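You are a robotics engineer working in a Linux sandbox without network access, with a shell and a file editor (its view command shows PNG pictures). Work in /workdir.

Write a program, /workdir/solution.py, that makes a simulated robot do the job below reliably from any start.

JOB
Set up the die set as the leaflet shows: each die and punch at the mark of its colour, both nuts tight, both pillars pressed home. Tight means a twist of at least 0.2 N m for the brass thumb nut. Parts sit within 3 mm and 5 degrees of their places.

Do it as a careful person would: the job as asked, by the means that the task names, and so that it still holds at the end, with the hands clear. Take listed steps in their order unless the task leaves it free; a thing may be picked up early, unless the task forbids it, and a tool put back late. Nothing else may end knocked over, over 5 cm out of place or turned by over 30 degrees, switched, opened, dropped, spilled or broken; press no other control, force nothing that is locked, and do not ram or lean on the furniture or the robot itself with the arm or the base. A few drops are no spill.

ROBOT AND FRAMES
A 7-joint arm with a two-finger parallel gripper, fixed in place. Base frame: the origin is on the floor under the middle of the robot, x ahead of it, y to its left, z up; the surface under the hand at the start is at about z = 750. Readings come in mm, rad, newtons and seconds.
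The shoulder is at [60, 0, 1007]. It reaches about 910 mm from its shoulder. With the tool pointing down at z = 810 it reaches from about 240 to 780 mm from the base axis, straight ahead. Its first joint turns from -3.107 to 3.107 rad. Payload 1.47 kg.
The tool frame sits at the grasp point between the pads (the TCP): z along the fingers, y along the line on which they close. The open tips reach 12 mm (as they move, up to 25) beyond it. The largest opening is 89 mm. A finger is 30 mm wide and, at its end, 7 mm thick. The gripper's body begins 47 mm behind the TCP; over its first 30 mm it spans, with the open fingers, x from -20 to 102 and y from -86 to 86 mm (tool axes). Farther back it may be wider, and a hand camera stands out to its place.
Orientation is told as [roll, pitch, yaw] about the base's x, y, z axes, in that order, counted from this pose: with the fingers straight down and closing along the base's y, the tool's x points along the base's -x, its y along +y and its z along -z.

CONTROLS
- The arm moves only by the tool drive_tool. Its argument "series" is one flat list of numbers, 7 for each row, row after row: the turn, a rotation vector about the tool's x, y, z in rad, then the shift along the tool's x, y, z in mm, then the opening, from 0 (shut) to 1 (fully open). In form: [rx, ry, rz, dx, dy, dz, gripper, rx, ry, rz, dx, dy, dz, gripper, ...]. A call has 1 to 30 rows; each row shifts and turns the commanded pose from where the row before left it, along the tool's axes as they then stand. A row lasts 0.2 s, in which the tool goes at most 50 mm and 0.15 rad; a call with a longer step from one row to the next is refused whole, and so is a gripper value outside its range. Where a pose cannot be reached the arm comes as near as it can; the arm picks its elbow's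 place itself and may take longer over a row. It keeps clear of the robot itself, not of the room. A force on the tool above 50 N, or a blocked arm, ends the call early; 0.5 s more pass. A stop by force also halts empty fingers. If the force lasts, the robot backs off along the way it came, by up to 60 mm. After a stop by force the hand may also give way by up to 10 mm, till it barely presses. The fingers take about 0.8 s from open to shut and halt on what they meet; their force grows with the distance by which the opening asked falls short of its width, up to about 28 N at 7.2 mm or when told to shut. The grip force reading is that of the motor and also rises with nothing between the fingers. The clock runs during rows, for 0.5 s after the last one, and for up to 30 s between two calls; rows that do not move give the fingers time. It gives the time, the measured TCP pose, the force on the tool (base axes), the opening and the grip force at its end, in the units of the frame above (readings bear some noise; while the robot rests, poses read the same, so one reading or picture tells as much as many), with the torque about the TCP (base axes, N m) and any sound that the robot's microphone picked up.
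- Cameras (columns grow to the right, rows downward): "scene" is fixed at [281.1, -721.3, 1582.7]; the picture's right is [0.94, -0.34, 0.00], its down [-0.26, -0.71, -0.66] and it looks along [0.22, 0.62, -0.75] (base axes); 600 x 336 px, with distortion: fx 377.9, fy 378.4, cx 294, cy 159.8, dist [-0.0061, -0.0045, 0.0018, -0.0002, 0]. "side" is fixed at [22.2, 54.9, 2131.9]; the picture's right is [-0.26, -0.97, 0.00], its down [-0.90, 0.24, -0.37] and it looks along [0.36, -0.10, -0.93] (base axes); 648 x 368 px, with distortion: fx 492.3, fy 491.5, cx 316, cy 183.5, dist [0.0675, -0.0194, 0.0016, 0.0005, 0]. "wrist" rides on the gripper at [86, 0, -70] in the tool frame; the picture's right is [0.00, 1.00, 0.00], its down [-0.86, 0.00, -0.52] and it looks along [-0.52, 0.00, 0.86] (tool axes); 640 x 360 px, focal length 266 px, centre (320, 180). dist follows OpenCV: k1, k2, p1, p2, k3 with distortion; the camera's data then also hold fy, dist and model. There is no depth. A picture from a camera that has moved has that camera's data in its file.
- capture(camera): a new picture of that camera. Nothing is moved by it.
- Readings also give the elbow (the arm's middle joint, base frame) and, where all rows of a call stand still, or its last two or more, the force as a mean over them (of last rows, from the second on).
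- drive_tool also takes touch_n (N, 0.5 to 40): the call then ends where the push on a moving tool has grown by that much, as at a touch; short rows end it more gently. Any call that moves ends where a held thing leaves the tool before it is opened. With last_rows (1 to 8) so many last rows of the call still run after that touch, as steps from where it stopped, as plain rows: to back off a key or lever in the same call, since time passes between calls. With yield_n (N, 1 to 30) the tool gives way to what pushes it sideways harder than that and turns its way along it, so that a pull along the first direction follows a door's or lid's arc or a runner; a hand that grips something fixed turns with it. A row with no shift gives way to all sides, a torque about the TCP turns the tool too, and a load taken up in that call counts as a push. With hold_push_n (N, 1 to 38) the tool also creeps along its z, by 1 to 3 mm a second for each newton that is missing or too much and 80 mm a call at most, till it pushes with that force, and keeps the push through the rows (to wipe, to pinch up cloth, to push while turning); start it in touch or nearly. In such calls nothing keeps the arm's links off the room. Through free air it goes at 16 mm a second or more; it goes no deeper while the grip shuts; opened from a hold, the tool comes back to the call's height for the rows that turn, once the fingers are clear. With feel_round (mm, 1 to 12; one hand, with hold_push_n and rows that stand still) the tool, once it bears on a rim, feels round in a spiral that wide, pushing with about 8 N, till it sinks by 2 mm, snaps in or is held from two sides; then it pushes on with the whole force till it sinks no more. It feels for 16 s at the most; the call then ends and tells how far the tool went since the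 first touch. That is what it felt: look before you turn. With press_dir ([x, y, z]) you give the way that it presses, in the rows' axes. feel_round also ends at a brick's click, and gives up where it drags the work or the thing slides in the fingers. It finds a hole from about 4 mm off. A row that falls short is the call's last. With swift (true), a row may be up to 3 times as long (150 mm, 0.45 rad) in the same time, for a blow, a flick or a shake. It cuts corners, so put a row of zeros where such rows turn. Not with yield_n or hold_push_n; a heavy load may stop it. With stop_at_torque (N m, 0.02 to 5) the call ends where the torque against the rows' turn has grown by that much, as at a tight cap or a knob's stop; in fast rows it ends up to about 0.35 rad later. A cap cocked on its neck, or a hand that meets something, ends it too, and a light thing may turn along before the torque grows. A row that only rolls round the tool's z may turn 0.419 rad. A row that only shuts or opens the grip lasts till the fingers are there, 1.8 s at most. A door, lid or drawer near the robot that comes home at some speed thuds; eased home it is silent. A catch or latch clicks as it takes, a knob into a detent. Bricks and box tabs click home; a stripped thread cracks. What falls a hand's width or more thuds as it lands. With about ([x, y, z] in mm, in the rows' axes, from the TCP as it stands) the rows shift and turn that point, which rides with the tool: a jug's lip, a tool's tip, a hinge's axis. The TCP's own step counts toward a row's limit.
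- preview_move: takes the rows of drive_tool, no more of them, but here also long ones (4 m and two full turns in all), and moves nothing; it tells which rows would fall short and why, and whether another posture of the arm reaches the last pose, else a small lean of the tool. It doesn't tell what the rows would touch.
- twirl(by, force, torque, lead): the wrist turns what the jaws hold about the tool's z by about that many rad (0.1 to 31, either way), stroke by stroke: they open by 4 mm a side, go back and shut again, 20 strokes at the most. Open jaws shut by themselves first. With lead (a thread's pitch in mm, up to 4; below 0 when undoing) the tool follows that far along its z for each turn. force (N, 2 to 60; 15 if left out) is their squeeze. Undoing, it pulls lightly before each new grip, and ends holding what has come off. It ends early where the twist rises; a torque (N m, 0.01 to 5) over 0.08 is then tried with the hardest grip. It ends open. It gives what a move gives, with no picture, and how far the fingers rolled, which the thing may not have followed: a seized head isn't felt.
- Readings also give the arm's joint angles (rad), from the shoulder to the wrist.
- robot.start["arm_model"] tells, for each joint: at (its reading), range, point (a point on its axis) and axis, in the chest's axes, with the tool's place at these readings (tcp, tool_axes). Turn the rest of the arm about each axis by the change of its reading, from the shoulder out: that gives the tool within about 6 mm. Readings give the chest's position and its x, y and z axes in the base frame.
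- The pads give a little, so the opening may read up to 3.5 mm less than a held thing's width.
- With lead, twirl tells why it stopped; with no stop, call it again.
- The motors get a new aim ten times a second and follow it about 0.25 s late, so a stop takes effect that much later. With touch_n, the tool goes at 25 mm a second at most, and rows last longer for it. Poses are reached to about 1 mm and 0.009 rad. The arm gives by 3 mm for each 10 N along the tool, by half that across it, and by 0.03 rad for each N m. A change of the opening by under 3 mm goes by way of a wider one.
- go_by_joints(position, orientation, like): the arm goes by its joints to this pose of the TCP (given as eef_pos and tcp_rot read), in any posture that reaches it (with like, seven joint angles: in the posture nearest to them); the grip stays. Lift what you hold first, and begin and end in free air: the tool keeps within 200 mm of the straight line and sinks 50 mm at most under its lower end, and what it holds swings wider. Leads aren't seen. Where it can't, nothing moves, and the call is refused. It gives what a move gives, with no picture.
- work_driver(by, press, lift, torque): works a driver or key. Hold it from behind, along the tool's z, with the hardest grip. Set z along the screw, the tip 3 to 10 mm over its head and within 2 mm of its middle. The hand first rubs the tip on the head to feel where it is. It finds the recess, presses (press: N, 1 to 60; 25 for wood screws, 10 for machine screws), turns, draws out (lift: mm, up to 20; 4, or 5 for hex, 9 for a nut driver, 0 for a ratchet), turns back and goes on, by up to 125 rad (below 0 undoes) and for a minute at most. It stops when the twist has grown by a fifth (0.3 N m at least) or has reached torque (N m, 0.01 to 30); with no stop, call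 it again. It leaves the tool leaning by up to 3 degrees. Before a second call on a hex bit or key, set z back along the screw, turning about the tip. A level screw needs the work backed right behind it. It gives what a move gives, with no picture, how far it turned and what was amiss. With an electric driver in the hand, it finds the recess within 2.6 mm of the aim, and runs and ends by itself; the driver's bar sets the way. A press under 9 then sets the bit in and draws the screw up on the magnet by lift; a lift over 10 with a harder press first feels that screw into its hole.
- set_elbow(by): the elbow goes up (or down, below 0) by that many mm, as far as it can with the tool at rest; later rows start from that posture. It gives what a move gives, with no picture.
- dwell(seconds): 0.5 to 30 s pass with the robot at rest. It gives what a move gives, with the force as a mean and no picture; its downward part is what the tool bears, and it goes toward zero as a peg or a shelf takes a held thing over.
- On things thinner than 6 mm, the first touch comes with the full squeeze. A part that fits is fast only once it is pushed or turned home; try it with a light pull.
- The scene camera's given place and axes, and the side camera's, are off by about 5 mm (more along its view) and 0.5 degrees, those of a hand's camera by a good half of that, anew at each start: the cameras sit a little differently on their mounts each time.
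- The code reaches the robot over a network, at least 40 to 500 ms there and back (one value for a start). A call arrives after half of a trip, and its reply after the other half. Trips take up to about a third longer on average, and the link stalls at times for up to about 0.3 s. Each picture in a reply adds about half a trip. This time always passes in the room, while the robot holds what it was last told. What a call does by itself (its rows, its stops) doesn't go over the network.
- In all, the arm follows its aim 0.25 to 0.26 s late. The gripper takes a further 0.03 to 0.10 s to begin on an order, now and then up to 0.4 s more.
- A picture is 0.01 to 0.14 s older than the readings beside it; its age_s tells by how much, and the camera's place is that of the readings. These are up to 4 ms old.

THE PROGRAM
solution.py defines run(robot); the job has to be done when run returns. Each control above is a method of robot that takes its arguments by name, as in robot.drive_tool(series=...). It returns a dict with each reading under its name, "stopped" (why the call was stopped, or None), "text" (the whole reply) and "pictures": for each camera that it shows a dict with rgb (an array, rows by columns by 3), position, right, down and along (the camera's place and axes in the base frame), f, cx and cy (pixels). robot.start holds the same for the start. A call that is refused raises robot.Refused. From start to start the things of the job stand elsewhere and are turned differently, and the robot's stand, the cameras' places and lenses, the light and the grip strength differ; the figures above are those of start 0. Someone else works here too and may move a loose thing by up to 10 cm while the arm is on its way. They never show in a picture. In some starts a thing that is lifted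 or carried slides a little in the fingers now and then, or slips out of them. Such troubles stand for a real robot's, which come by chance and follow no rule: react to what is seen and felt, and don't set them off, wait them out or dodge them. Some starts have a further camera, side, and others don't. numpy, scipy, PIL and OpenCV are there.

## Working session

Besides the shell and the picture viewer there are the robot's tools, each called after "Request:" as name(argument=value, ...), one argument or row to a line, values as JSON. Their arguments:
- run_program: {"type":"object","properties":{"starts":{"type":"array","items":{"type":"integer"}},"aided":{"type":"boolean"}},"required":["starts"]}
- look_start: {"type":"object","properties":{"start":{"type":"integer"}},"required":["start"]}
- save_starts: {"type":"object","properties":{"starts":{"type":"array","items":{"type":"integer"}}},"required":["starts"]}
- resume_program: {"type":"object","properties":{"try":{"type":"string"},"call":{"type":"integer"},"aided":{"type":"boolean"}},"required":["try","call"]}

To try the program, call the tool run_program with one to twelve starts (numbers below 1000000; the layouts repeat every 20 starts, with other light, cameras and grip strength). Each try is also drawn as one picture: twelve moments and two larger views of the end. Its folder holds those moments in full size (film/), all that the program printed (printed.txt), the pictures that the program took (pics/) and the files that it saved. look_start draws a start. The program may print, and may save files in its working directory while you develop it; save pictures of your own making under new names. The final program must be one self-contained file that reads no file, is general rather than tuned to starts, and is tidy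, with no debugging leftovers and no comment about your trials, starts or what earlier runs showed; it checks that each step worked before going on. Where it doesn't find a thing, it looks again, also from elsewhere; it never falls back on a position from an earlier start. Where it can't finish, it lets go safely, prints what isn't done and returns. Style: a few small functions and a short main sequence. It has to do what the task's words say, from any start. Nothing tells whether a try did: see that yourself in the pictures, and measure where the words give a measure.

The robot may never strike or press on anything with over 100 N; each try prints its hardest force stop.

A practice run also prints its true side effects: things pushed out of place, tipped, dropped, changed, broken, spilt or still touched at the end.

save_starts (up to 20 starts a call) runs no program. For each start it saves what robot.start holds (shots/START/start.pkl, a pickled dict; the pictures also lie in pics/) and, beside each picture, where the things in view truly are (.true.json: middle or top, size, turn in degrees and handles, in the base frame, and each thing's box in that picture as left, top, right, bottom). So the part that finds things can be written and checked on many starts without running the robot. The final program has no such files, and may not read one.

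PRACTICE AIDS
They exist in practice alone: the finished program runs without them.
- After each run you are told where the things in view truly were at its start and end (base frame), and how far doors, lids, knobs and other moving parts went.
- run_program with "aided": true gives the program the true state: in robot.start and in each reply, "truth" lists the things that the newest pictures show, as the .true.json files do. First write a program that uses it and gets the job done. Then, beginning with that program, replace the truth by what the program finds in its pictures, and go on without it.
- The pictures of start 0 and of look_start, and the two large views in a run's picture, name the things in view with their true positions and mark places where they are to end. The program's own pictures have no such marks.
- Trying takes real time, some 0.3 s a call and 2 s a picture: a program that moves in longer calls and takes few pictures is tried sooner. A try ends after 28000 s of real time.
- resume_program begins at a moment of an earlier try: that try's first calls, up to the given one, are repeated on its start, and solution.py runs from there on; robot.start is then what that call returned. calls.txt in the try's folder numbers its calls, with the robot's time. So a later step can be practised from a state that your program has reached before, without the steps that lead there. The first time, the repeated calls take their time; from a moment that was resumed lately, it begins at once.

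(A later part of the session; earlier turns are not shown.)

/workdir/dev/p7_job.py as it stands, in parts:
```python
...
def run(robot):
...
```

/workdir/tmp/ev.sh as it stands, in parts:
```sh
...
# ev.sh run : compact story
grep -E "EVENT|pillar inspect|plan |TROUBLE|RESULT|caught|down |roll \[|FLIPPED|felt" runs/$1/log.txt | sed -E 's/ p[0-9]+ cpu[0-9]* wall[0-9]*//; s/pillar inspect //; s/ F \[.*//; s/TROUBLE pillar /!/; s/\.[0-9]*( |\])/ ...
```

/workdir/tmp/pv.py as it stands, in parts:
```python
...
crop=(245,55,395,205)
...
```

Request:
run_program(
  starts=[150,151,152,153,155,157,163,164,166,168,169],
)

```text
start 150: the program ran to its end; ended at 3229 s after 1669 calls; force stops 0; side effects: none; picture: runs/031_start150/film.png
truly, at the start (base frame, mm): red die middle [527.0, 265.0, 777.0], turned -90.0 degrees; stripper sleeve middle [782.0, 245.0, 762.0], turned -46.0 degrees; red punch middle [734.0, 242.0, 771.0], turned -170.0 degrees; yellow die middle [474.0, 184.0, 777.0], turned -36.0 degrees; stripper sleeve middle [438.0, 364.0, 762.0], turned -66.0 degrees; yellow punch middle [655.0, 327.0, 788.0], turned -49.0 degrees; green die middle [435.0, 310.0, 765.0], turned 52.0 degrees; stripper sleeve middle [539.0, 344.0, 774.0], turned -79.0 degrees; green punch middle [652.0, 143.0, 788.0], turned 174.0 degrees; blue die middle [446.0, 260.0, 763.0], turned -92.0 degrees; stripper sleeve middle [607.0, 381.0, 760.0], turned -4.0 degrees; blue punch middle [647.0, 278.0, 788.0], turned -1.0 degrees; guide plate middle [524.0, -327.0, 778.0], turned -90.0 degrees; spacer ring middle [746.0, -288.0, 771.0], turned -12.0 degrees; spacer ring middle [432.0, -335.0, 759.0], turned 88.0 degrees; striker plate middle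 [425.0, 3.0, 780.0], turned -42.0 degrees
truly, at the end (base frame, mm): red die middle [662.0, 9.0, 783.0], turned -165.0 degrees; stripper sleeve middle [662.0, -64.0, 828.0], turned 32.0 degrees; red punch middle [662.0, 9.0, 827.0], turned -159.0 degrees; yellow die middle [662.0, -27.0, 783.0], turned -121.0 degrees; stripper sleeve middle [662.0, 9.0, 828.0], turned 24.0 degrees; yellow punch middle [662.0, -27.0, 827.0], turned -91.0 degrees; green die middle [662.0, -63.0, 783.0], turned -27.0 degrees; stripper sleeve middle [661.0, -27.0, 828.0], turned -150.0 degrees; green punch middle [662.0, -64.0, 827.0], turned 126.0 degrees; blue die middle [662.0, -99.0, 783.0], turned 13.0 degrees; stripper sleeve middle [662.0, -100.0, 828.0], turned 91.0 degrees; blue punch middle [662.0, -100.0, 827.0], turned -79.0 degrees; guide plate middle [662.0, -46.0, 812.0], turned -90.0 degrees; spacer ring middle [661.0, -133.0, 795.0], turned 147.0 degrees; spacer ring middle [663.0, 43.0, 795.0], turned -4.0 degrees; striker plate middle [662.0, -45.0, 875.0], turned -90.0 degrees
blue die: stopped in row 12: the held thing left the tool; the commanded pose is now the measured one
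red die: stopped in row 15: the held thing left the tool; the commanded pose is now the measured one
red die: stopped in row 9: the held thing left the tool; the commanded pose is now the measured one
nut: the grip missed
yellow punch: stopped in row 8: the held thing left the tool; the commanded pose is now the measured one
yellow punch: stopped in row 9: the held thing left the tool; the commanded pose is now the measured one
The die set is put together.

start 151: the program ran to its end; ended at 2380 s after 1282 calls; force stops 0; side effects: none; picture: runs/031_start151/film.png
truly, at the start (base frame, mm): red die middle [648.0, 194.0, 777.0], turned 77.0 degrees; stripper sleeve middle [577.0, 254.0, 774.0], turned -46.0 degrees; red punch middle [728.0, 122.0, 771.0], turned -171.0 degrees; yellow die middle [435.0, 71.0, 762.0], turned 88.0 degrees; stripper sleeve middle [468.0, 14.0, 774.0], turned 55.0 degrees; yellow punch middle [687.0, 328.0, 776.0], turned -61.0 degrees; green die middle [510.0, 258.0, 777.0], turned 116.0 degrees; stripper sleeve middle [469.0, -77.0, 774.0], turned -126.0 degrees; green punch middle [735.0, 50.0, 788.0], turned -88.0 degrees; blue die middle [547.0, 95.0, 777.0], turned 93.0 degrees; stripper sleeve middle [573.0, 324.0, 762.0], turned -146.0 degrees; blue punch middle [697.0, 215.0, 788.0], turned -90.0 degrees; guide plate middle [524.0, -377.0, 778.0], turned -90.0 degrees; spacer ring middle [739.0, -149.0, 771.0], turned -147.0 degrees; spacer ring middle [584.0, -249.0, 771.0], turned -87.0 degrees; striker plate middle [524.0, -95.0, 791.0], turned -90.0 degrees
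truly, at the end (base frame, mm): red die middle [662.0, -41.0, 783.0], turned 1.0 degrees; stripper sleeve middle [662.0, -40.0, 828.0], turned 36.0 degrees; red punch middle [662.0, -40.0, 827.0], turned -88.0 degrees; yellow die middle [662.0, -77.0, 783.0], turned -98.0 degrees; stripper sleeve middle [662.0, -113.0, 828.0], turned -17.0 degrees; yellow punch middle [662.0, -77.0, 827.0], turned 12.0 degrees; green die middle [662.0, -112.0, 783.0], turned 33.0 degrees; stripper sleeve middle [662.0, -77.0, 828.0], turned -174.0 degrees; green punch middle [662.0, -113.0, 827.0], turned -50.0 degrees; blue die middle [662.0, -149.0, 783.0], turned 11.0 degrees; stripper sleeve middle [662.0, -149.0, 828.0], turned -158.0 degrees; blue punch middle [662.0, -149.0, 827.0], turned -158.0 degrees; guide plate middle [662.0, -95.0, 812.0], turned -90.0 degrees; spacer ring middle [663.0, -183.0, 795.0], turned 125.0 degrees; spacer ring middle [662.0, -8.0, 795.0], turned -178.0 degrees; striker plate middle [662.0, -95.0, 875.0], turned 90.0 degrees
yellow die: stopped in row 8: the held thing left the tool; the commanded pose is now the measured one
guide plate: stopped in row 9: the held thing left the tool; the commanded pose is now the measured one
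nut: stopped in row 10: the held thing left the tool; the commanded pose is now the measured one
The die set is put together.

start 152: the program ran to its end; ended at 1933 s after 974 calls; force stops 0; side effects: none; picture: runs/031_start152/film.png
truly, at the start (base frame, mm): red die middle [527.0, 315.0, 777.0], turned -90.0 degrees; stripper sleeve middle [784.0, 333.0, 760.0], turned -94.0 degrees; red punch middle [660.0, 270.0, 771.0], turned 4.0 degrees; yellow die middle [446.0, 240.0, 765.0], turned -65.0 degrees; stripper sleeve middle [585.0, -38.0, 774.0], turned -1.0 degrees; yellow punch middle [584.0, 371.0, 788.0], turned -105.0 degrees; green die middle [439.0, 335.0, 762.0], turned 89.0 degrees; stripper sleeve middle [663.0, 434.0, 760.0], turned 10.0 degrees; green punch middle [697.0, 205.0, 788.0], turned -90.0 degrees; blue die middle [545.0, 275.0, 777.0], turned 95.0 degrees; stripper sleeve middle [487.0, 207.0, 774.0], turned -5.0 degrees; blue punch middle [697.0, 315.0, 788.0], turned -90.0 degrees; guide plate middle [524.0, -277.0, 778.0], turned -90.0 degrees; spacer ring middle [576.0, -129.0, 771.0], turned -74.0 degrees; spacer ring middle [427.0, -293.0, 759.0], turned -22.0 degrees; striker plate middle [524.0, 5.0, 791.0], turned -90.0 degrees
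truly, at the end (base frame, mm): red die middle [662.0, 59.0, 783.0], turned -179.0 degrees; stripper sleeve middle [662.0, -49.0, 828.0], turned -158.0 degrees; red punch middle [663.0, 59.0, 827.0], turned -112.0 degrees; yellow die middle [663.0, 23.0, 783.0], turned -145.0 degrees; stripper sleeve middle [662.0, 59.0, 828.0], turned 90.0 degrees; yellow punch middle [662.0, 23.0, 827.0], turned 178.0 degrees; green die middle [662.0, -13.0, 783.0], turned -87.0 degrees; stripper sleeve middle [662.0, -13.0, 828.0], turned -39.0 degrees; green punch middle [662.0, -13.0, 827.0], turned -170.0 degrees; blue die middle [662.0, -49.0, 783.0], turned 14.0 degrees; stripper sleeve middle [662.0, 23.0, 828.0], turned 67.0 degrees; blue punch middle [662.0, -50.0, 827.0], turned 175.0 degrees; guide plate middle [662.0, 5.0, 812.0], turned -90.0 degrees; spacer ring middle [663.0, 92.0, 795.0], turned -149.0 degrees; spacer ring middle [662.0, -84.0, 795.0], turned -111.0 degrees; striker plate middle [663.0, 4.0, 875.0], turned 90.0 degrees
The die set is put together.

start 153: the program ran to its end; ended at 1814 s after 871 calls; force stops 0; side effects: none; picture: runs/031_start153/film.png
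truly, at the start (base frame, mm): red die middle [527.0, 265.0, 777.0], turned -90.0 degrees; stripper sleeve middle [450.0, 106.0, 762.0], turned 16.0 degrees; red punch middle [633.0, 206.0, 771.0], turned 104.0 degrees; yellow die middle [527.0, 155.0, 777.0], turned -90.0 degrees; stripper sleeve middle [441.0, -21.0, 762.0], turned 142.0 degrees; yellow punch middle [556.0, 314.0, 788.0], turned 12.0 degrees; green die middle [486.0, 297.0, 777.0], turned 85.0 degrees; stripper sleeve middle [671.0, 377.0, 762.0], turned 23.0 degrees; green punch middle [697.0, 155.0, 788.0], turned -90.0 degrees; blue die middle [424.0, 247.0, 765.0], turned 156.0 degrees; stripper sleeve middle [486.0, 378.0, 762.0], turned -100.0 degrees; blue punch middle [697.0, 265.0, 788.0], turned -90.0 degrees; guide plate middle [524.0, -327.0, 778.0], turned -90.0 degrees; spacer ring middle [750.0, -299.0, 771.0], turned -137.0 degrees; spacer ring middle [470.0, -302.0, 771.0], turned 167.0 degrees; striker plate middle [524.0, -45.0, 791.0], turned -90.0 degrees
truly, at the end (base frame, mm): red die middle [662.0, 9.0, 783.0], turned -148.0 degrees; stripper sleeve middle [662.0, 9.0, 828.0], turned 70.0 degrees; red punch middle [662.0, 9.0, 827.0], turned 159.0 degrees; yellow die middle [662.0, -27.0, 783.0], turned -168.0 degrees; stripper sleeve middle [662.0, -99.0, 828.0], turned 58.0 degrees; yellow punch middle [662.0, -27.0, 827.0], turned -69.0 degrees; green die middle [662.0, -63.0, 783.0], turned 4.0 degrees; stripper sleeve middle [662.0, -64.0, 828.0], turned -141.0 degrees; green punch middle [662.0, -64.0, 827.0], turned -175.0 degrees; blue die middle [662.0, -99.0, 783.0], turned 81.0 degrees; stripper sleeve middle [661.0, -27.0, 828.0], turned 104.0 degrees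; blue punch middle [662.0, -99.0, 827.0], turned 164.0 degrees; guide plate middle [662.0, -46.0, 812.0], turned -90.0 degrees; spacer ring middle [662.0, 43.0, 795.0], turned 79.0 degrees; striker plate middle [661.0, -45.0, 875.0], turned 90.0 degrees; brass thumb nut middle [662.0, 43.0, 823.0], turned -80.0 degrees
The die set is put together.

start 155: the program ran to its end; ended at 1976 s after 997 calls; force stops 0; side effects: none; picture: runs/031_start155/film.png
truly, at the start (base frame, mm): red die middle [527.0, 215.0, 777.0], turned -90.0 degrees; stripper sleeve middle [581.0, -89.0, 774.0], turned 76.0 degrees; red punch middle [697.0, 160.0, 788.0], turned -90.0 degrees; yellow die middle [436.0, 81.0, 763.0], turned -89.0 degrees; stripper sleeve middle [475.0, 163.0, 774.0], turned 16.0 degrees; yellow punch middle [728.0, 274.0, 788.0], turned -44.0 degrees; green die middle [435.0, 249.0, 762.0], turned -89.0 degrees; stripper sleeve middle [448.0, 297.0, 760.0], turned 88.0 degrees; green punch middle [674.0, 120.0, 788.0], turned 7.0 degrees; blue die middle [427.0, 163.0, 765.0], turned 159.0 degrees; stripper sleeve middle [544.0, 261.0, 774.0], turned -44.0 degrees; blue punch middle [673.0, 204.0, 788.0], turned -137.0 degrees; guide plate middle [524.0, -377.0, 778.0], turned -90.0 degrees; spacer ring middle [683.0, -287.0, 771.0], turned 145.0 degrees; spacer ring middle [455.0, -159.0, 759.0], turned -36.0 degrees; striker plate middle [524.0, -95.0, 791.0], turned -90.0 degrees
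truly, at the end (base frame, mm): red die middle [662.0, -41.0, 783.0], turned -175.0 degrees; stripper sleeve middle [661.0, -114.0, 828.0], turned 141.0 degrees; red punch middle [662.0, -42.0, 827.0], turned -149.0 degrees; yellow die middle [662.0, -77.0, 783.0], turned 139.0 degrees; stripper sleeve middle [662.0, -78.0, 828.0], turned -59.0 degrees; yellow punch middle [663.0, -77.0, 827.0], turned -142.0 degrees; green die middle [662.0, -113.0, 783.0], turned -123.0 degrees; stripper sleeve middle [662.0, -150.0, 828.0], turned 93.0 degrees; green punch middle [662.0, -113.0, 827.0], turned -75.0 degrees; blue die middle [662.0, -149.0, 783.0], turned 81.0 degrees; stripper sleeve middle [662.0, -42.0, 828.0], turned 42.0 degrees; blue punch middle [662.0, -150.0, 827.0], turned 148.0 degrees; guide plate middle [662.0, -96.0, 812.0], turned -90.0 degrees; spacer ring middle [661.0, -183.0, 795.0], turned 93.0 degrees; spacer ring middle [663.0, -7.0, 795.0], turned -105.0 degrees; striker plate middle [662.0, -95.0, 875.0], turned 90.0 degrees
The die set is put together.

start 157: the program ran to its end; ended at 2407 s after 1162 calls; force stops 0; side effects: none; picture: runs/031_start157/film.png
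truly, at the start (base frame, mm): red die middle [570.0, 367.0, 777.0], turned -179.0 degrees; stripper sleeve middle [440.0, 205.0, 762.0], turned -175.0 degrees; red punch middle [735.0, 323.0, 771.0], turned 17.0 degrees; yellow die middle [558.0, 243.0, 777.0], turned 110.0 degrees; stripper sleeve middle [483.0, 265.0, 774.0], turned 24.0 degrees; yellow punch middle [744.0, 488.0, 776.0], turned -165.0 degrees; green die middle [498.0, 449.0, 777.0], turned 100.0 degrees; stripper sleeve middle [611.0, 447.0, 774.0], turned -49.0 degrees; green punch middle [725.0, 233.0, 788.0], turned 110.0 degrees; blue die middle [527.0, 310.0, 777.0], turned -90.0 degrees; stripper sleeve middle [440.0, 411.0, 762.0], turned 56.0 degrees; blue punch middle [770.0, 386.0, 776.0], turned -128.0 degrees; guide plate middle [524.0, -227.0, 778.0], turned -90.0 degrees; spacer ring middle [772.0, -160.0, 759.0], turned 90.0 degrees; spacer ring middle [444.0, -165.0, 759.0], turned -135.0 degrees; striker plate middle [444.0, 59.0, 781.0], turned -5.0 degrees
truly, at the end (base frame, mm): red die middle [662.0, 108.0, 783.0], turned 118.0 degrees; stripper sleeve middle [662.0, 0.0, 828.0], turned -82.0 degrees; red punch middle [662.0, 109.0, 827.0], turned 124.0 degrees; yellow die middle [662.0, 73.0, 783.0], turned 21.0 degrees; stripper sleeve middle [662.0, 72.0, 828.0], turned -56.0 degrees; yellow punch middle [663.0, 72.0, 827.0], turned 95.0 degrees; green die middle [662.0, 36.0, 783.0], turned 24.0 degrees; stripper sleeve middle [662.0, 37.0, 828.0], turned -45.0 degrees; green punch middle [662.0, 37.0, 827.0], turned -168.0 degrees; blue die middle [662.0, 0.0, 783.0], turned -173.0 degrees; stripper sleeve middle [662.0, 109.0, 828.0], turned -32.0 degrees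; blue punch middle [662.0, 0.0, 827.0], turned 134.0 degrees; guide plate middle [662.0, 55.0, 812.0], turned -90.0 degrees; spacer ring middle [662.0, -33.0, 795.0], turned -120.0 degrees; spacer ring middle [662.0, 143.0, 795.0], turned 138.0 degrees; striker plate middle [662.0, 55.0, 875.0], turned -90.0 degrees
yellow die: stopped in row 7: the held thing left the tool; the commanded pose is now the measured one
striker plate: it slid in the fingers
The die set is put together.

start 163: the program ran to its end; ended at 2220 s after 1064 calls; force stops 0; side effects: none; picture: runs/031_start163/film.png
truly, at the start (base frame, mm): red die middle [563.0, 199.0, 777.0], turned 51.0 degrees; stripper sleeve middle [581.0, -107.0, 774.0], turned 89.0 degrees; red punch middle [697.0, 160.0, 788.0], turned -90.0 degrees; yellow die middle [472.0, 62.0, 777.0], turned 67.0 degrees; stripper sleeve middle [579.0, 24.0, 774.0], turned 71.0 degrees; yellow punch middle [628.0, 333.0, 764.0], turned 171.0 degrees; green die middle [562.0, 326.0, 765.0], turned 178.0 degrees; stripper sleeve middle [766.0, 324.0, 760.0], turned 150.0 degrees; green punch middle [723.0, 112.0, 788.0], turned -121.0 degrees; blue die middle [534.0, 134.0, 777.0], turned -113.0 degrees; stripper sleeve middle [535.0, 83.0, 774.0], turned -86.0 degrees; blue punch middle [652.0, 189.0, 788.0], turned 89.0 degrees; guide plate middle [524.0, -377.0, 778.0], turned -90.0 degrees; spacer ring middle [751.0, -355.0, 771.0], turned 65.0 degrees; spacer ring middle [476.0, -45.0, 771.0], turned 5.0 degrees; striker plate middle [524.0, -95.0, 791.0], turned -90.0 degrees
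truly, at the end (base frame, mm): red die middle [663.0, -41.0, 783.0], turned -6.0 degrees; stripper sleeve middle [662.0, -149.0, 828.0], turned 177.0 degrees; red punch middle [662.0, -41.0, 827.0], turned -169.0 degrees; yellow die middle [663.0, -77.0, 783.0], turned -11.0 degrees; stripper sleeve middle [662.0, -113.0, 828.0], turned -37.0 degrees; yellow punch middle [662.0, -77.0, 827.0], turned -156.0 degrees; green die middle [662.0, -113.0, 783.0], turned 101.0 degrees; stripper sleeve middle [662.0, -77.0, 828.0], turned -93.0 degrees; green punch middle [662.0, -113.0, 827.0], turned -55.0 degrees; blue die middle [662.0, -150.0, 783.0], turned 166.0 degrees; stripper sleeve middle [662.0, -41.0, 828.0], turned 6.0 degrees; blue punch middle [662.0, -149.0, 827.0], turned 11.0 degrees; guide plate middle [662.0, -95.0, 812.0], turned -90.0 degrees; spacer ring middle [662.0, -183.0, 795.0], turned 57.0 degrees; spacer ring middle [663.0, -7.0, 795.0], turned -78.0 degrees; striker plate middle [662.0, -95.0, 875.0], turned -90.0 degrees
nut: the grip missed
The die set is put together.

start 164: the program ran to its end; ended at 2432 s after 1115 calls; force stops 0; side effects: none; picture: runs/031_start164/film.png
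truly, at the start (base frame, mm): red die middle [582.0, 230.0, 777.0], turned -50.0 degrees; stripper sleeve middle [450.0, 126.0, 762.0], turned -65.0 degrees; red punch middle [784.0, 184.0, 776.0], turned -108.0 degrees; yellow die middle [576.0, 6.0, 777.0], turned 32.0 degrees; stripper sleeve middle [581.0, 145.0, 774.0], turned 56.0 degrees; yellow punch middle [756.0, 265.0, 788.0], turned -17.0 degrees; green die middle [489.0, 274.0, 777.0], turned 0.0 degrees; stripper sleeve middle [457.0, 328.0, 762.0], turned 22.0 degrees; green punch middle [689.0, 76.0, 788.0], turned -154.0 degrees; blue die middle [507.0, 155.0, 777.0], turned 129.0 degrees; stripper sleeve middle [616.0, 82.0, 774.0], turned -148.0 degrees; blue punch middle [735.0, 221.0, 788.0], turned 20.0 degrees; guide plate middle [524.0, -377.0, 778.0], turned -90.0 degrees; spacer ring middle [525.0, -69.0, 771.0], turned -166.0 degrees; spacer ring middle [736.0, -215.0, 771.0], turned -104.0 degrees; striker plate middle [429.0, -97.0, 777.0], turned 81.0 degrees
truly, at the end (base frame, mm): red die middle [662.0, -41.0, 783.0], turned -113.0 degrees; stripper sleeve middle [662.0, -113.0, 828.0], turned -22.0 degrees; red punch middle [663.0, -41.0, 827.0], turned -112.0 degrees; yellow die middle [662.0, -78.0, 783.0], turned -40.0 degrees; stripper sleeve middle [662.0, -150.0, 828.0], turned -55.0 degrees; yellow punch middle [662.0, -77.0, 827.0], turned 55.0 degrees; green die middle [662.0, -114.0, 783.0], turned -80.0 degrees; stripper sleeve middle [663.0, -41.0, 828.0], turned -34.0 degrees; green punch middle [662.0, -113.0, 827.0], turned -102.0 degrees; blue die middle [662.0, -149.0, 783.0], turned 51.0 degrees; stripper sleeve middle [662.0, -77.0, 828.0], turned 4.0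 degrees; blue punch middle [662.0, -149.0, 827.0], turned -71.0 degrees; guide plate middle [663.0, -95.0, 812.0], turned -90.0 degrees; spacer ring middle [662.0, -8.0, 795.0], turned 100.0 degrees; spacer ring middle [663.0, -183.0, 795.0], turned 166.0 degrees; striker plate middle [662.0, -95.0, 875.0], turned -90.0 degrees
nut: stopped in row 20: the held thing left the tool; the commanded pose is now the measured one
The die set is put together.

start 166: the program ran to its end; ended at 2958 s after 1536 calls; force stops 0; side effects: none; picture: runs/031_start166/film.png
truly, at the start (base frame, mm): red die middle [531.0, 244.0, 777.0], turned -91.0 degrees; stripper sleeve middle [591.0, 200.0, 774.0], turned 48.0 degrees; red punch middle [667.0, 166.0, 771.0], turned 3.0 degrees; yellow die middle [437.0, 74.0, 762.0], turned -88.0 degrees; stripper sleeve middle [692.0, 374.0, 762.0], turned 61.0 degrees; yellow punch middle [623.0, 380.0, 764.0], turned -114.0 degrees; green die middle [602.0, 303.0, 777.0], turned -85.0 degrees; stripper sleeve middle [507.0, 162.0, 774.0], turned 73.0 degrees; green punch middle [726.0, 148.0, 788.0], turned -142.0 degrees; blue die middle [441.0, 186.0, 763.0], turned -89.0 degrees; stripper sleeve middle [643.0, 307.0, 774.0], turned -180.0 degrees; blue punch middle [657.0, 246.0, 788.0], turned 11.0 degrees; guide plate middle [524.0, -327.0, 778.0], turned -90.0 degrees; spacer ring middle [449.0, -86.0, 759.0], turned 74.0 degrees; spacer ring middle [475.0, -133.0, 771.0], turned 172.0 degrees; striker plate middle [524.0, -45.0, 791.0], turned -90.0 degrees
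truly, at the end (base frame, mm): red die middle [662.0, 8.0, 783.0], turned 176.0 degrees; stripper sleeve middle [662.0, -27.0, 828.0], turned -38.0 degrees; red punch middle [662.0, 9.0, 827.0], turned 31.0 degrees; yellow die middle [662.0, -28.0, 783.0], turned 59.0 degrees; stripper sleeve middle [662.0, -100.0, 828.0], turned -92.0 degrees; yellow punch middle [662.0, -28.0, 827.0], turned -111.0 degrees; green die middle [662.0, -64.0, 783.0], turned -161.0 degrees; stripper sleeve middle [662.0, 9.0, 828.0], turned -16.0 degrees; green punch middle [662.0, -64.0, 827.0], turned 141.0 degrees; blue die middle [662.0, -100.0, 783.0], turned -66.0 degrees; stripper sleeve middle [662.0, -63.0, 828.0], turned 95.0 degrees; blue punch middle [662.0, -100.0, 827.0], turned -74.0 degrees; guide plate middle [662.0, -46.0, 812.0], turned -90.0 degrees; spacer ring middle [662.0, 43.0, 795.0], turned -12.0 degrees; spacer ring middle [662.0, -134.0, 795.0], turned 84.0 degrees; striker plate middle [663.0, -45.0, 875.0], turned 90.0 degrees
red die: the grip missed
green die: stopped in row 8: the held thing left the tool; the commanded pose is now the measured one
nut: stopped in row 8: the held thing left the tool; the commanded pose is now the measured one
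nut: stopped in row 8: the held thing left the tool; the commanded pose is now the measured one
red punch: stopped in row 4: the held thing left the tool; the commanded pose is now the measured one
The die set is put together.

start 168: the program ran to its end; ended at 1788 s after 835 calls; force stops 0; side effects: none; picture: runs/031_start168/film.png
truly, at the start (base frame, mm): red die middle [631.0, 268.0, 777.0], turned -42.0 degrees; stripper sleeve middle [549.0, -163.0, 774.0], turned 30.0 degrees; red punch middle [651.0, 163.0, 771.0], turned -144.0 degrees; yellow die middle [554.0, 139.0, 777.0], turned 20.0 degrees; stripper sleeve middle [439.0, 138.0, 762.0], turned -132.0 degrees; yellow punch middle [697.0, 363.0, 776.0], turned 138.0 degrees; green die middle [568.0, 349.0, 777.0], turned -179.0 degrees; stripper sleeve middle [644.0, 325.0, 774.0], turned -170.0 degrees; green punch middle [740.0, 138.0, 788.0], turned 69.0 degrees; blue die middle [527.0, 210.0, 777.0], turned -90.0 degrees; stripper sleeve middle [750.0, 302.0, 774.0], turned -147.0 degrees; blue punch middle [788.0, 227.0, 776.0], turned -93.0 degrees; guide plate middle [524.0, -327.0, 778.0], turned -90.0 degrees; spacer ring middle [435.0, -8.0, 759.0], turned 74.0 degrees; spacer ring middle [661.0, -272.0, 771.0], turned 111.0 degrees; striker plate middle [457.0, -86.0, 782.0], turned 10.0 degrees
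truly, at the end (base frame, mm): red die middle [662.0, 9.0, 783.0], turned -100.0 degrees; stripper sleeve middle [662.0, -63.0, 828.0], turned 125.0 degrees; red punch middle [662.0, 9.0, 827.0], turned -169.0 degrees; yellow die middle [662.0, -27.0, 783.0], turned -55.0 degrees; stripper sleeve middle [662.0, -99.0, 828.0], turned -46.0 degrees; yellow punch middle [662.0, -27.0, 827.0], turned 28.0 degrees; green die middle [662.0, -63.0, 783.0], turned -108.0 degrees; stripper sleeve middle [662.0, -28.0, 828.0], turned 117.0 degrees; green punch middle [662.0, -63.0, 827.0], turned -22.0 degrees; blue die middle [662.0, -99.0, 783.0], turned -174.0 degrees; stripper sleeve middle [661.0, 9.0, 828.0], turned -91.0 degrees; blue punch middle [662.0, -99.0, 827.0], turned -43.0 degrees; guide plate middle [662.0, -45.0, 812.0], turned -90.0 degrees; spacer ring middle [662.0, -133.0, 795.0], turned 38.0 degrees; striker plate middle [662.0, -45.0, 875.0], turned -90.0 degrees; brass thumb nut middle [662.0, -133.0, 823.0], turned -86.0 degrees
The die set is put together.

start 169: the program ran to its end; ended at 2255 s after 1050 calls; force stops 0; side effects: none; picture: runs/031_start169/film.png
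truly, at the start (base frame, mm): red die middle [527.0, 215.0, 777.0], turned -90.0 degrees; stripper sleeve middle [781.0, 238.0, 760.0], turned 91.0 degrees; red punch middle [646.0, 177.0, 771.0], turned -84.0 degrees; yellow die middle [469.0, 119.0, 777.0], turned -162.0 degrees; stripper sleeve middle [479.0, 169.0, 774.0], turned -113.0 degrees; yellow punch middle [749.0, 337.0, 776.0], turned 178.0 degrees; green die middle [479.0, 241.0, 777.0], turned 127.0 degrees; stripper sleeve middle [581.0, 10.0, 774.0], turned -85.0 degrees; green punch middle [724.0, 96.0, 788.0], turned 103.0 degrees; blue die middle [527.0, 160.0, 777.0], turned -90.0 degrees; stripper sleeve middle [645.0, 287.0, 774.0], turned 142.0 degrees; blue punch middle [662.0, 224.0, 788.0], turned -152.0 degrees; guide plate middle [524.0, -377.0, 778.0], turned -90.0 degrees; spacer ring middle [655.0, -278.0, 771.0], turned -167.0 degrees; spacer ring middle [474.0, -151.0, 771.0], turned 107.0 degrees; striker plate middle [524.0, -95.0, 791.0], turned -90.0 degrees
truly, at the end (base frame, mm): red die middle [662.0, -41.0, 783.0], turned -153.0 degrees; stripper sleeve middle [662.0, -149.0, 828.0], turned 2.0 degrees; red punch middle [662.0, -41.0, 827.0], turned -178.0 degrees; yellow die middle [662.0, -77.0, 783.0], turned 126.0 degrees; stripper sleeve middle [662.0, -41.0, 828.0], turned -23.0 degrees; yellow punch middle [662.0, -77.0, 827.0], turned 76.0 degrees; green die middle [662.0, -114.0, 783.0], turned 42.0 degrees; stripper sleeve middle [662.0, -113.0, 828.0], turned -137.0 degrees; green punch middle [662.0, -113.0, 827.0], turned 19.0 degrees; blue die middle [662.0, -150.0, 783.0], turned -173.0 degrees; stripper sleeve middle [662.0, -77.0, 828.0], turned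 73.0 degrees; blue punch middle [662.0, -149.0, 827.0], turned 124.0 degrees; guide plate middle [662.0, -95.0, 812.0], turned -90.0 degrees; spacer ring middle [662.0, -184.0, 795.0], turned 23.0 degrees; striker plate middle [662.0, -95.0, 875.0], turned -90.0 degrees; brass thumb nut middle [662.0, -183.0, 823.0], turned 59.0 degrees
nut: stopped in row 1: the held thing left the tool; the commanded pose is now the measured one
The die set is put together.
```

```bash
cd /workdir; cp solution.py tmp/final31.py; cat runs/031_start*/printed.txt | sed 's/stopped in row [0-9]*: //; s/^[a-z ]*: //' | sort | uniq -c; ls runs/031_start150 runs/031_start150/film
```

```text
     11 The die set is put together.
      1 it slid in the fingers
      3 the grip missed
     15 the held thing left the tool; the commanded pose is now the measured one
runs/031_start150:
calls.txt
film
film.png
pics
printed.txt
solution.py

runs/031_start150/film:
00_0s.png
01_50s.png
02_157s.png
03_251s.png
04_403s.png
05_758s.png
06_935s.png
07_1344s.png
08_1689s.png
09_2137s.png
10_2929s.png
11_3229s.png
```

View /workdir/runs/031_start150/film.png

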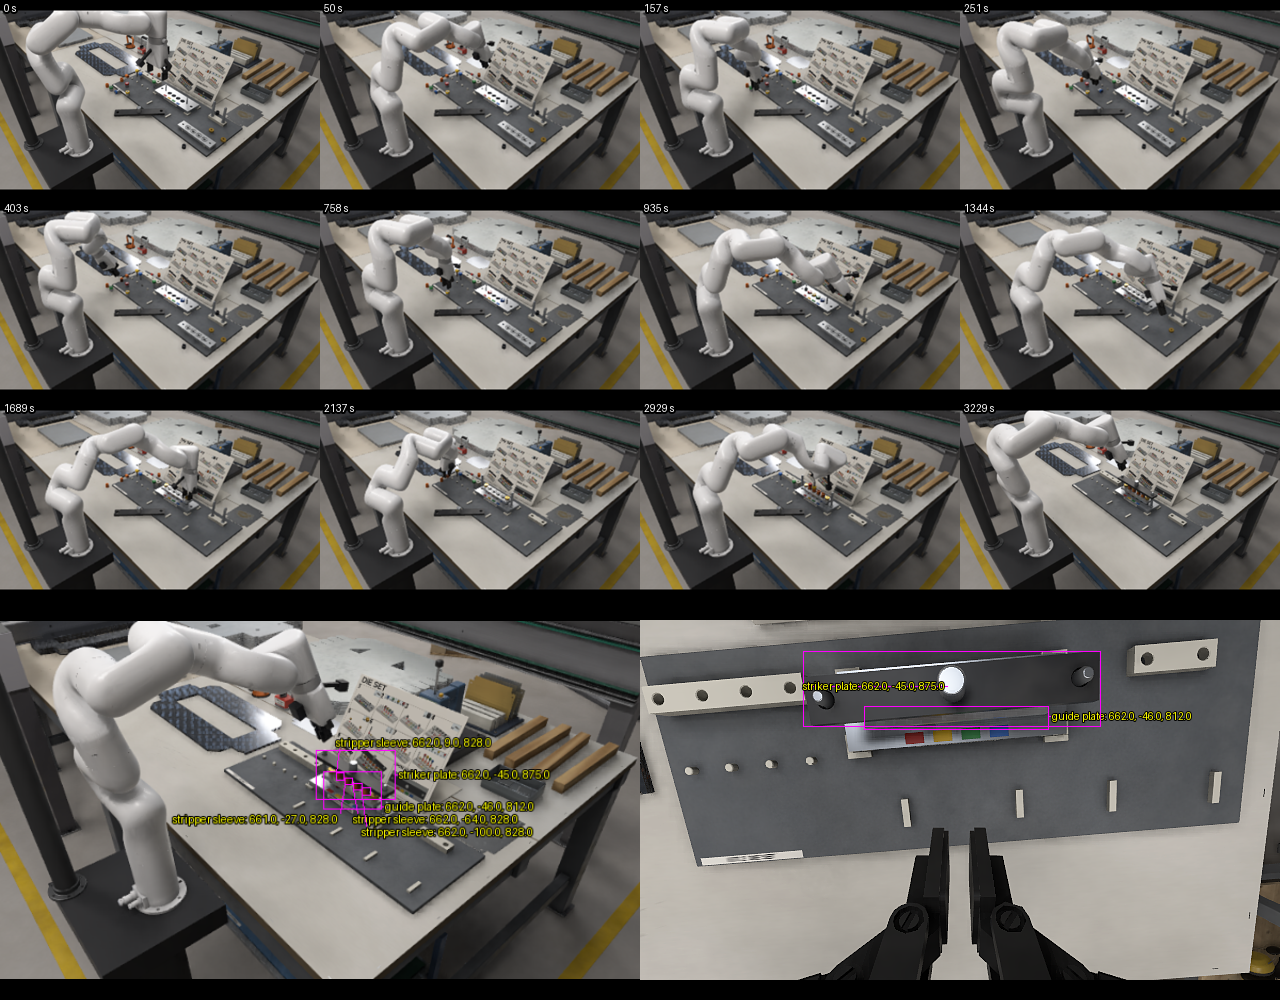

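```bash
cd /workdir && cat tmp/pv.py; cat dev/rv.py; cat dev/x_log.py; for p in "23 nut" "24 green" "29 guide" "35 striker" "37 striker"; do set -- $p; echo "=== $1"; grep -E "$2" runs/030_start$1/log.txt | sed -e 's/ cpu[0-9]* wall[0-9]*//; s/  */ /g' | cut -c1-190 | awk '/EVENT/{f=1} f' | head -12; done
```

```text
# pv.py RUN t1 t2 ... : the n last captures up to each time (t:n)
import sys
from PIL import Image
r=sys.argv[1]; C=[l.split() for l in open(f'runs/{r}/calls.txt')]; import os; N=sorted(int(f.split('_')[0]) for f in os.listdir(f'runs/{r}/pics') if f.endswith('wrist.png'))[1:]; C=list(zip([float(c[1]) for c in C if c[3]=='capture'],N))
crop=(245,55,395,205)
ims=[]
for a in sys.argv[2:]:
    if a=='full': crop=(0,0,640,360); continue
    t,n=(a+':3').split(':')[:2]
    for _,k in [c for c in C if c[0]<=float(t)+1][-int(n):]:
        im=Image.open(f'runs/{r}/pics/{k:03d}_wrist.png').crop(crop); ims.append(im if crop[0]==0 else im.resize((450,450),Image.LANCZOS))
w,h=ims[0].size; c=3 if w<600 else 2
W=Image.new('RGB',(w*c,h*((len(ims)+c-1)//c)))
for k,im in enumerate(ims): W.paste(im,(k%c*w,k//c*h))
W.save('tmp/v.png')
# replay the views of a run:  R=Run('018_start56'); R.views(t,n)
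import sys,os,json; sys.path.insert(0,'/workdir/tmp')
import off
from off import *
import al
class Run:
    def __init__(s,r):
        s.r=r; s.a=Fake(); H=pickle.load(open(f'/workdir/runs/{r}/hand.pkl','rb')); s.a.kit,s.a.mount=H[0][4:6]; s.H=H
        C=[l.split() for l in open(f'/workdir/runs/{r}/calls.txt')]
        N=sorted(int(f.split('_')[0]) for f in os.listdir(f'/workdir/runs/{r}/pics') if f.endswith('wrist.png'))[1:]
        s.C=list(zip([float(c[1]) for c in C if c[3]=='capture'],N)); s.L=al.load(r)
    def view(s,i):
        t,k=s.C[i]; f=f'/workdir/runs/{s.r}/pics/{k:03d}_wrist'; p=json.load(open(f+'.json')); p['rgb']=np.array(Image.open(f+'.png').convert('RGB'))
        row=[l for l in s.L if l[0]<=t+0.01][-1]; s.a.gap=row[5][0]
        if not hasattr(s,'bias'):
            h=s.H[0]; R=np.transpose([h[7][k] for k in("right","down","along")]); s.bias=np.array(h[6]['eef_pos'])-R@inv(CAMERA)[:3,3]-h[7]['position']
        R=np.transpose([p[k] for k in("right","down","along")]); s.a.measured=shift(*np.array(p['position'])+s.bias+R@inv(CAMERA)[:3,3])
        return View(s.a,p)
    def views(s,t,n=3):
        return [s.view(i) for i in [i for i,c in enumerate(s.C) if c[0]<=t+1][-n:]]

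import pickle,time
LOG=open('log.txt','a')
np.set_printoptions(precision=1,suppress=True,linewidth=200)
T0=time.time()
def log(*a): print(*a,file=LOG,flush=True)
TRUTH=[];HAND=[]
def _snap(self):
    r=self.arm.robot.capture(camera="wrist"); TRUTH[:]=r.get('truth',[]); _snap.n+=1; _snap.r=dict(eef_pos=self.arm.reply["eef_pos"]); _snap.pic={k:v for k,v in r['pictures']['wrist'].items() if k!='rgb'}
    return View(self.arm,r["pictures"]["wrist"])
_snap.n=0
Bench.snap=_snap
def _true(b,part,T):
    c=apply(T,Z*{'guide plate':8}.get(part.kind,part.shape.height/2))[0]
    L=[(apply(inv(b.arm.kit),np.array(t['centre']))[0]-c,t) for t in TRUTH if part.kind in t['name']]
    tilt=round(np.degrees(np.arccos(T[2,2].clip(-1,1))))
    if not L: return f'tilt {tilt}'
    e,t=min(L,key=lambda l:norm(l[0])); return f'tilt {tilt} true{e} {t["tilt"]}'
def log_pose(b,part,tag): log(f'[{b.arm.reply["t"]:.0f}s p{_snap.n} cpu{time.process_time():.0f} wall{time.time()-T0:.0f}]',part,tag,part.pose[:3,3],_true(b,part,part.pose))
def log_held(b,part,held):
    if not HAND: HAND.append((0,0,0,0,b.arm.kit,b.arm.mount,_snap.r,_snap.pic)); pickle.dump(HAND,open('hand.pkl','wb'))
    if TRUTH: b.snap(); log('  in hand gap',b.arm.gap,_true(b,part,b.arm.pose@held))
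def log_arm(a,tag,ref):
    r=a.reply; log('  ',tag,r['t'],(a.pose-ref)[:3,3],'F',np.array(r.get('mean force',a.force)),'gap',a.gap,(r['stopped'] or '')[:70],[l for l in r['text'].split('\n') if l.startswith(('heard','fingers rolled','the tool'))] or '')
def log_plan(part,p): log('  plan %.1f'%p.cost,'w',p.width,'pitch',np.degrees(np.arccos(-p.grasp[2,2])).round(),'lean',*[np.degrees(np.arccos(-T[2,2].clip(-1,1))).round() for T in (p.take,p.leave)],'to',(p.leave@inv(p.grasp))[:3,3],(p.leave@inv(p.grasp))[2,2].round(1))
ALL=open('all.txt','a')
_read=Arm.read
def _rd(self,r):
    _read(self,r)
    print(r['t'],'at',self.pose[:3,3],'aim',self.wanted[:3,3] if hasattr(self,'aim') else '','F',np.array(self.force),'T',r['ft_torque'],'gap',self.gap,'q',np.array(r['joint angles']),(r.get('stopped') or '')[:150],[l for l in r['text'].split('\n') if l.startswith(('heard','fingers rolled','the tool'))] or '',file=ALL,flush=True)
    return r
Arm.read=_rd
=== 23
EVENT drop nut [ -48.8 -273.4 140.5]
TROUBLE nut let fall
 round nut 0.1
 lumps yellow [([-78.0, -355.0, 17.0], {'nut': 0.81}), ([-40.0, 14.0, 47.0], {'nut': 0.33})]
 round nut 0.83
[1302s p189] nut inspect [ -78.4 -355.1 26.2] tilt 180
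 round nut 0.83
[1318s p193] nut inspect [ -78.3 -355. 12.2] tilt 0
 round nut 0.58
[1359s p197] nut inspect [-0.4 88.1 62.7] tilt 0
TROUBLE nut there is no room to grip it
 round nut 0.74
=== 24
EVENT drop green die [ -1.3 -20.2 141.4]
TROUBLE green die let fall
 round green die 0
 lumps green []
 lumps green []
 lumps green []
TROUBLE green die it is not to be found
 lumps green []
 lumps green []
 lumps green []
TROUBLE green die it is not to be found
 lumps green []
=== 29
EVENT drop guide plate [ -0.3 0.4 125.7]
TROUBLE guide plate let fall
[708s p93] guide plate inspect [-105.1 -20.3 24.7] tilt 31 true[ 0.2 0.6 -0.7] 31
[813s p113] guide plate inspect [-104.9 -20.2 24.7] tilt 31 true[-0. 0.4 -0.7] 31
TROUBLE guide plate there is no room to grip it
[848s p117] guide plate inspect [-105. -20.3 24.7] tilt 31 true[ 0.1 0.6 -0.7] 31
[945s p137] guide plate inspect [-105.1 -20.3 24.7] tilt 31 true[ 0.1 0.6 -0.7] 31
TROUBLE guide plate there is no room to grip it
[979s p141] guide plate inspect [-105. -20.3 24.7] tilt 31 true[ 0.1 0.6 -0.7] 31
[1080s p161] guide plate inspect [-105. -20.2 24.7] tilt 31 true[ 0.1 0.5 -0.7] 31
TROUBLE guide plate there is no room to grip it
[1116s p165] guide plate inspect [-105. -20.3 24.7] tilt 31 true[ 0.1 0.6 -0.7] 31
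=== 35
EVENT drop striker plate [ -1. -0.6 154.1]
TROUBLE striker plate let fall
[3731s p450] striker plate inspect [ -2.2 2.3 103.2] tilt 0 true[ 0.4 -0.3 0.6] 0
[3831s p469] striker plate inspect [ -2.3 2.4 103. ] tilt 0 true[ 0.5 -0.4 0.8] 0
EVENT drop striker plate [ -0.2 -0.1 186.6]
TROUBLE striker plate let fall
TROUBLE striker plate it is not to be found
[4268s p533] striker plate inspect [ 89.4 -75.3 12.2] tilt 0 true[-0.3 -0.6 -0.5] 0
[4370s p553] striker plate inspect [ 89.5 -75.2 12.2] tilt 0 true[-0.3 -0.7 -0.5] 0
TROUBLE striker plate there is no room to grip it
[4403s p557] striker plate inspect [ 89.3 -75.4 12.2] tilt 0 true[-0.2 -0.5 -0.5] 0
[4501s p577] striker plate inspect [ 89.3 -75.5 11.4] tilt 0 true[-0.2 -0.5 0.4] 0
=== 37
EVENT drop striker plate [-63.7 3. 185.6]
TROUBLE striker plate let fall
[4799s p682] striker plate inspect [-116.2 -16.5 24.2] tilt 32 true[-0. -0.4 0.1] 32
[4886s p702] striker plate inspect [-115.8 -16.4 24.6] tilt 32 true[-0.4 -0.5 -0.3] 32
TROUBLE striker plate there is no room to grip it
[4915s p706] striker plate inspect [-116. -16.4 24.6] tilt 32 true[-0.2 -0.6 -0.3] 32
[5003s p726] striker plate inspect [-116. -16.3 24.6] tilt 32 true[-0.2 -0.6 -0.3] 32
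TROUBLE striker plate there is no room to grip it
[5032s p730] striker plate inspect [-116. -16.5 24.6] tilt 32 true[-0.2 -0.5 -0.3] 32
[5116s p750] striker plate inspect [-116.1 -16.3 24.6] tilt 32 true[-0.1 -0.7 -0.3] 32
TROUBLE striker plate there is no room to grip it
[5145s p754] striker plate inspect [-116. -16.3 24.6] tilt 32 true[-0.3 -0.6 -0.3] 32
```

```bash
cd /workdir && python3 - <<'E'
import subprocess
from PIL import Image
ims=[]
for r,t in (('030_start23','1359:4'),('030_start29','848:4'),('030_start35','4403:4'),('030_start37','4915:4')):
    subprocess.run(['python3','tmp/pv.py',r,'full',t]); ims.append(Image.open('tmp/v.png').crop((0,0,1280,360)).copy())
W=Image.new('RGB',(1280,1440))
for k,i in enumerate(ims): W.paste(i,(0,360*k))
W.save('tmp/a.png')
E
grep -n -A14 "1318s" runs/030_start23/log.txt | cut -c1-200;  grep "nut inspect" runs/030_start23/log.txt | cut -c1-200; ls runs/030_start24/film
```

```text
141:[1318s p193 cpu259 wall1668] nut inspect [ -78.3 -355.    12.2] tilt 0
142-  plan 1.5 w 25.4 pitch 0.0 lean 0.0 0.0 to [ 0.  88.  73.5] 1.0
143-   at take 1327.3 [-0.3  0.1  0.4] F [-0.2  0.2  0.5] gap 31.9  
144-  in hand gap 25.3 tilt 0
145-   down 1343.2 [-0.2 -0.4 -6. ] F [ 2.  -0.2 -1. ] gap 25.3  
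146-  round nut 0.58
147-[1359s p197 cpu261 wall1709] nut inspect [-0.4 88.1 62.7] tilt 0
148-TROUBLE nut there is no room to grip it
149-   trouble 1369.5 [ -0.4  87.9 100.8] F [-0.1 -0.1  0.3] gap 32.4  
150-  round nut 0.74
151-[1394s p201 cpu267 wall1741] nut inspect [-0.1 88.3 61.4] tilt 0
152-  round nut 0.62
153-[1472s p220 cpu273 wall1801] nut inspect [ 0.  88.5 61.8] tilt 0
154-TROUBLE nut there is no room to grip it
155-   trouble 1482.4 [ -0.3  87.8 100.6] F [-0.3  0.1  0.2] gap 32.0  
[1232s p179 cpu250 wall1586] nut inspect [ -54.9 -368.8   12.2] tilt 0
[1302s p189 cpu257 wall1654] nut inspect [ -78.4 -355.1   26.2] tilt 180
[1318s p193 cpu259 wall1668] nut inspect [ -78.3 -355.    12.2] tilt 0
[1359s p197 cpu261 wall1709] nut inspect [-0.4 88.1 62.7] tilt 0
[1394s p201 cpu267 wall1741] nut inspect [-0.1 88.3 61.4] tilt 0
[1472s p220 cpu273 wall1801] nut inspect [ 0.  88.5 61.8] tilt 0
[1509s p224 cpu278 wall1836] nut inspect [ -37.6 -316.9   13.3] tilt 0
[1526s p228 cpu279 wall1849] nut inspect [ -37.9 -316.9   12.2] tilt 0
[1563s p232 cpu281 wall1887] nut inspect [  0.2 -88.   73.9] tilt 0
[1737s p235 cpu282 wall2185] nut inspect [  0.2 -88.   66.6] tilt 0
[1749s p238 cpu283 wall2194] nut inspect [ 0.1 88.2 61.4] tilt 0
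[1785s p242 cpu289 wall2222] nut inspect [ 0.1 88.1 61.7] tilt 0
[1797s p245 cpu291 wall2231] nut inspect [ 0.1 88.1 80.4] tilt 180
[1818s p248 cpu297 wall2249] nut inspect [ 0.3 87.9 61.7] tilt 0
[1831s p251 cpu298 wall2259] nut inspect [ 0.3 87.9 61.9] tilt 0
00_0s.png
01_56s.png
02_163s.png
03_263s.png
04_406s.png
05_764s.png
06_943s.png
07_1291s.png
08_1592s.png
09_1959s.png
10_2676s.png
11_2936s.png
```

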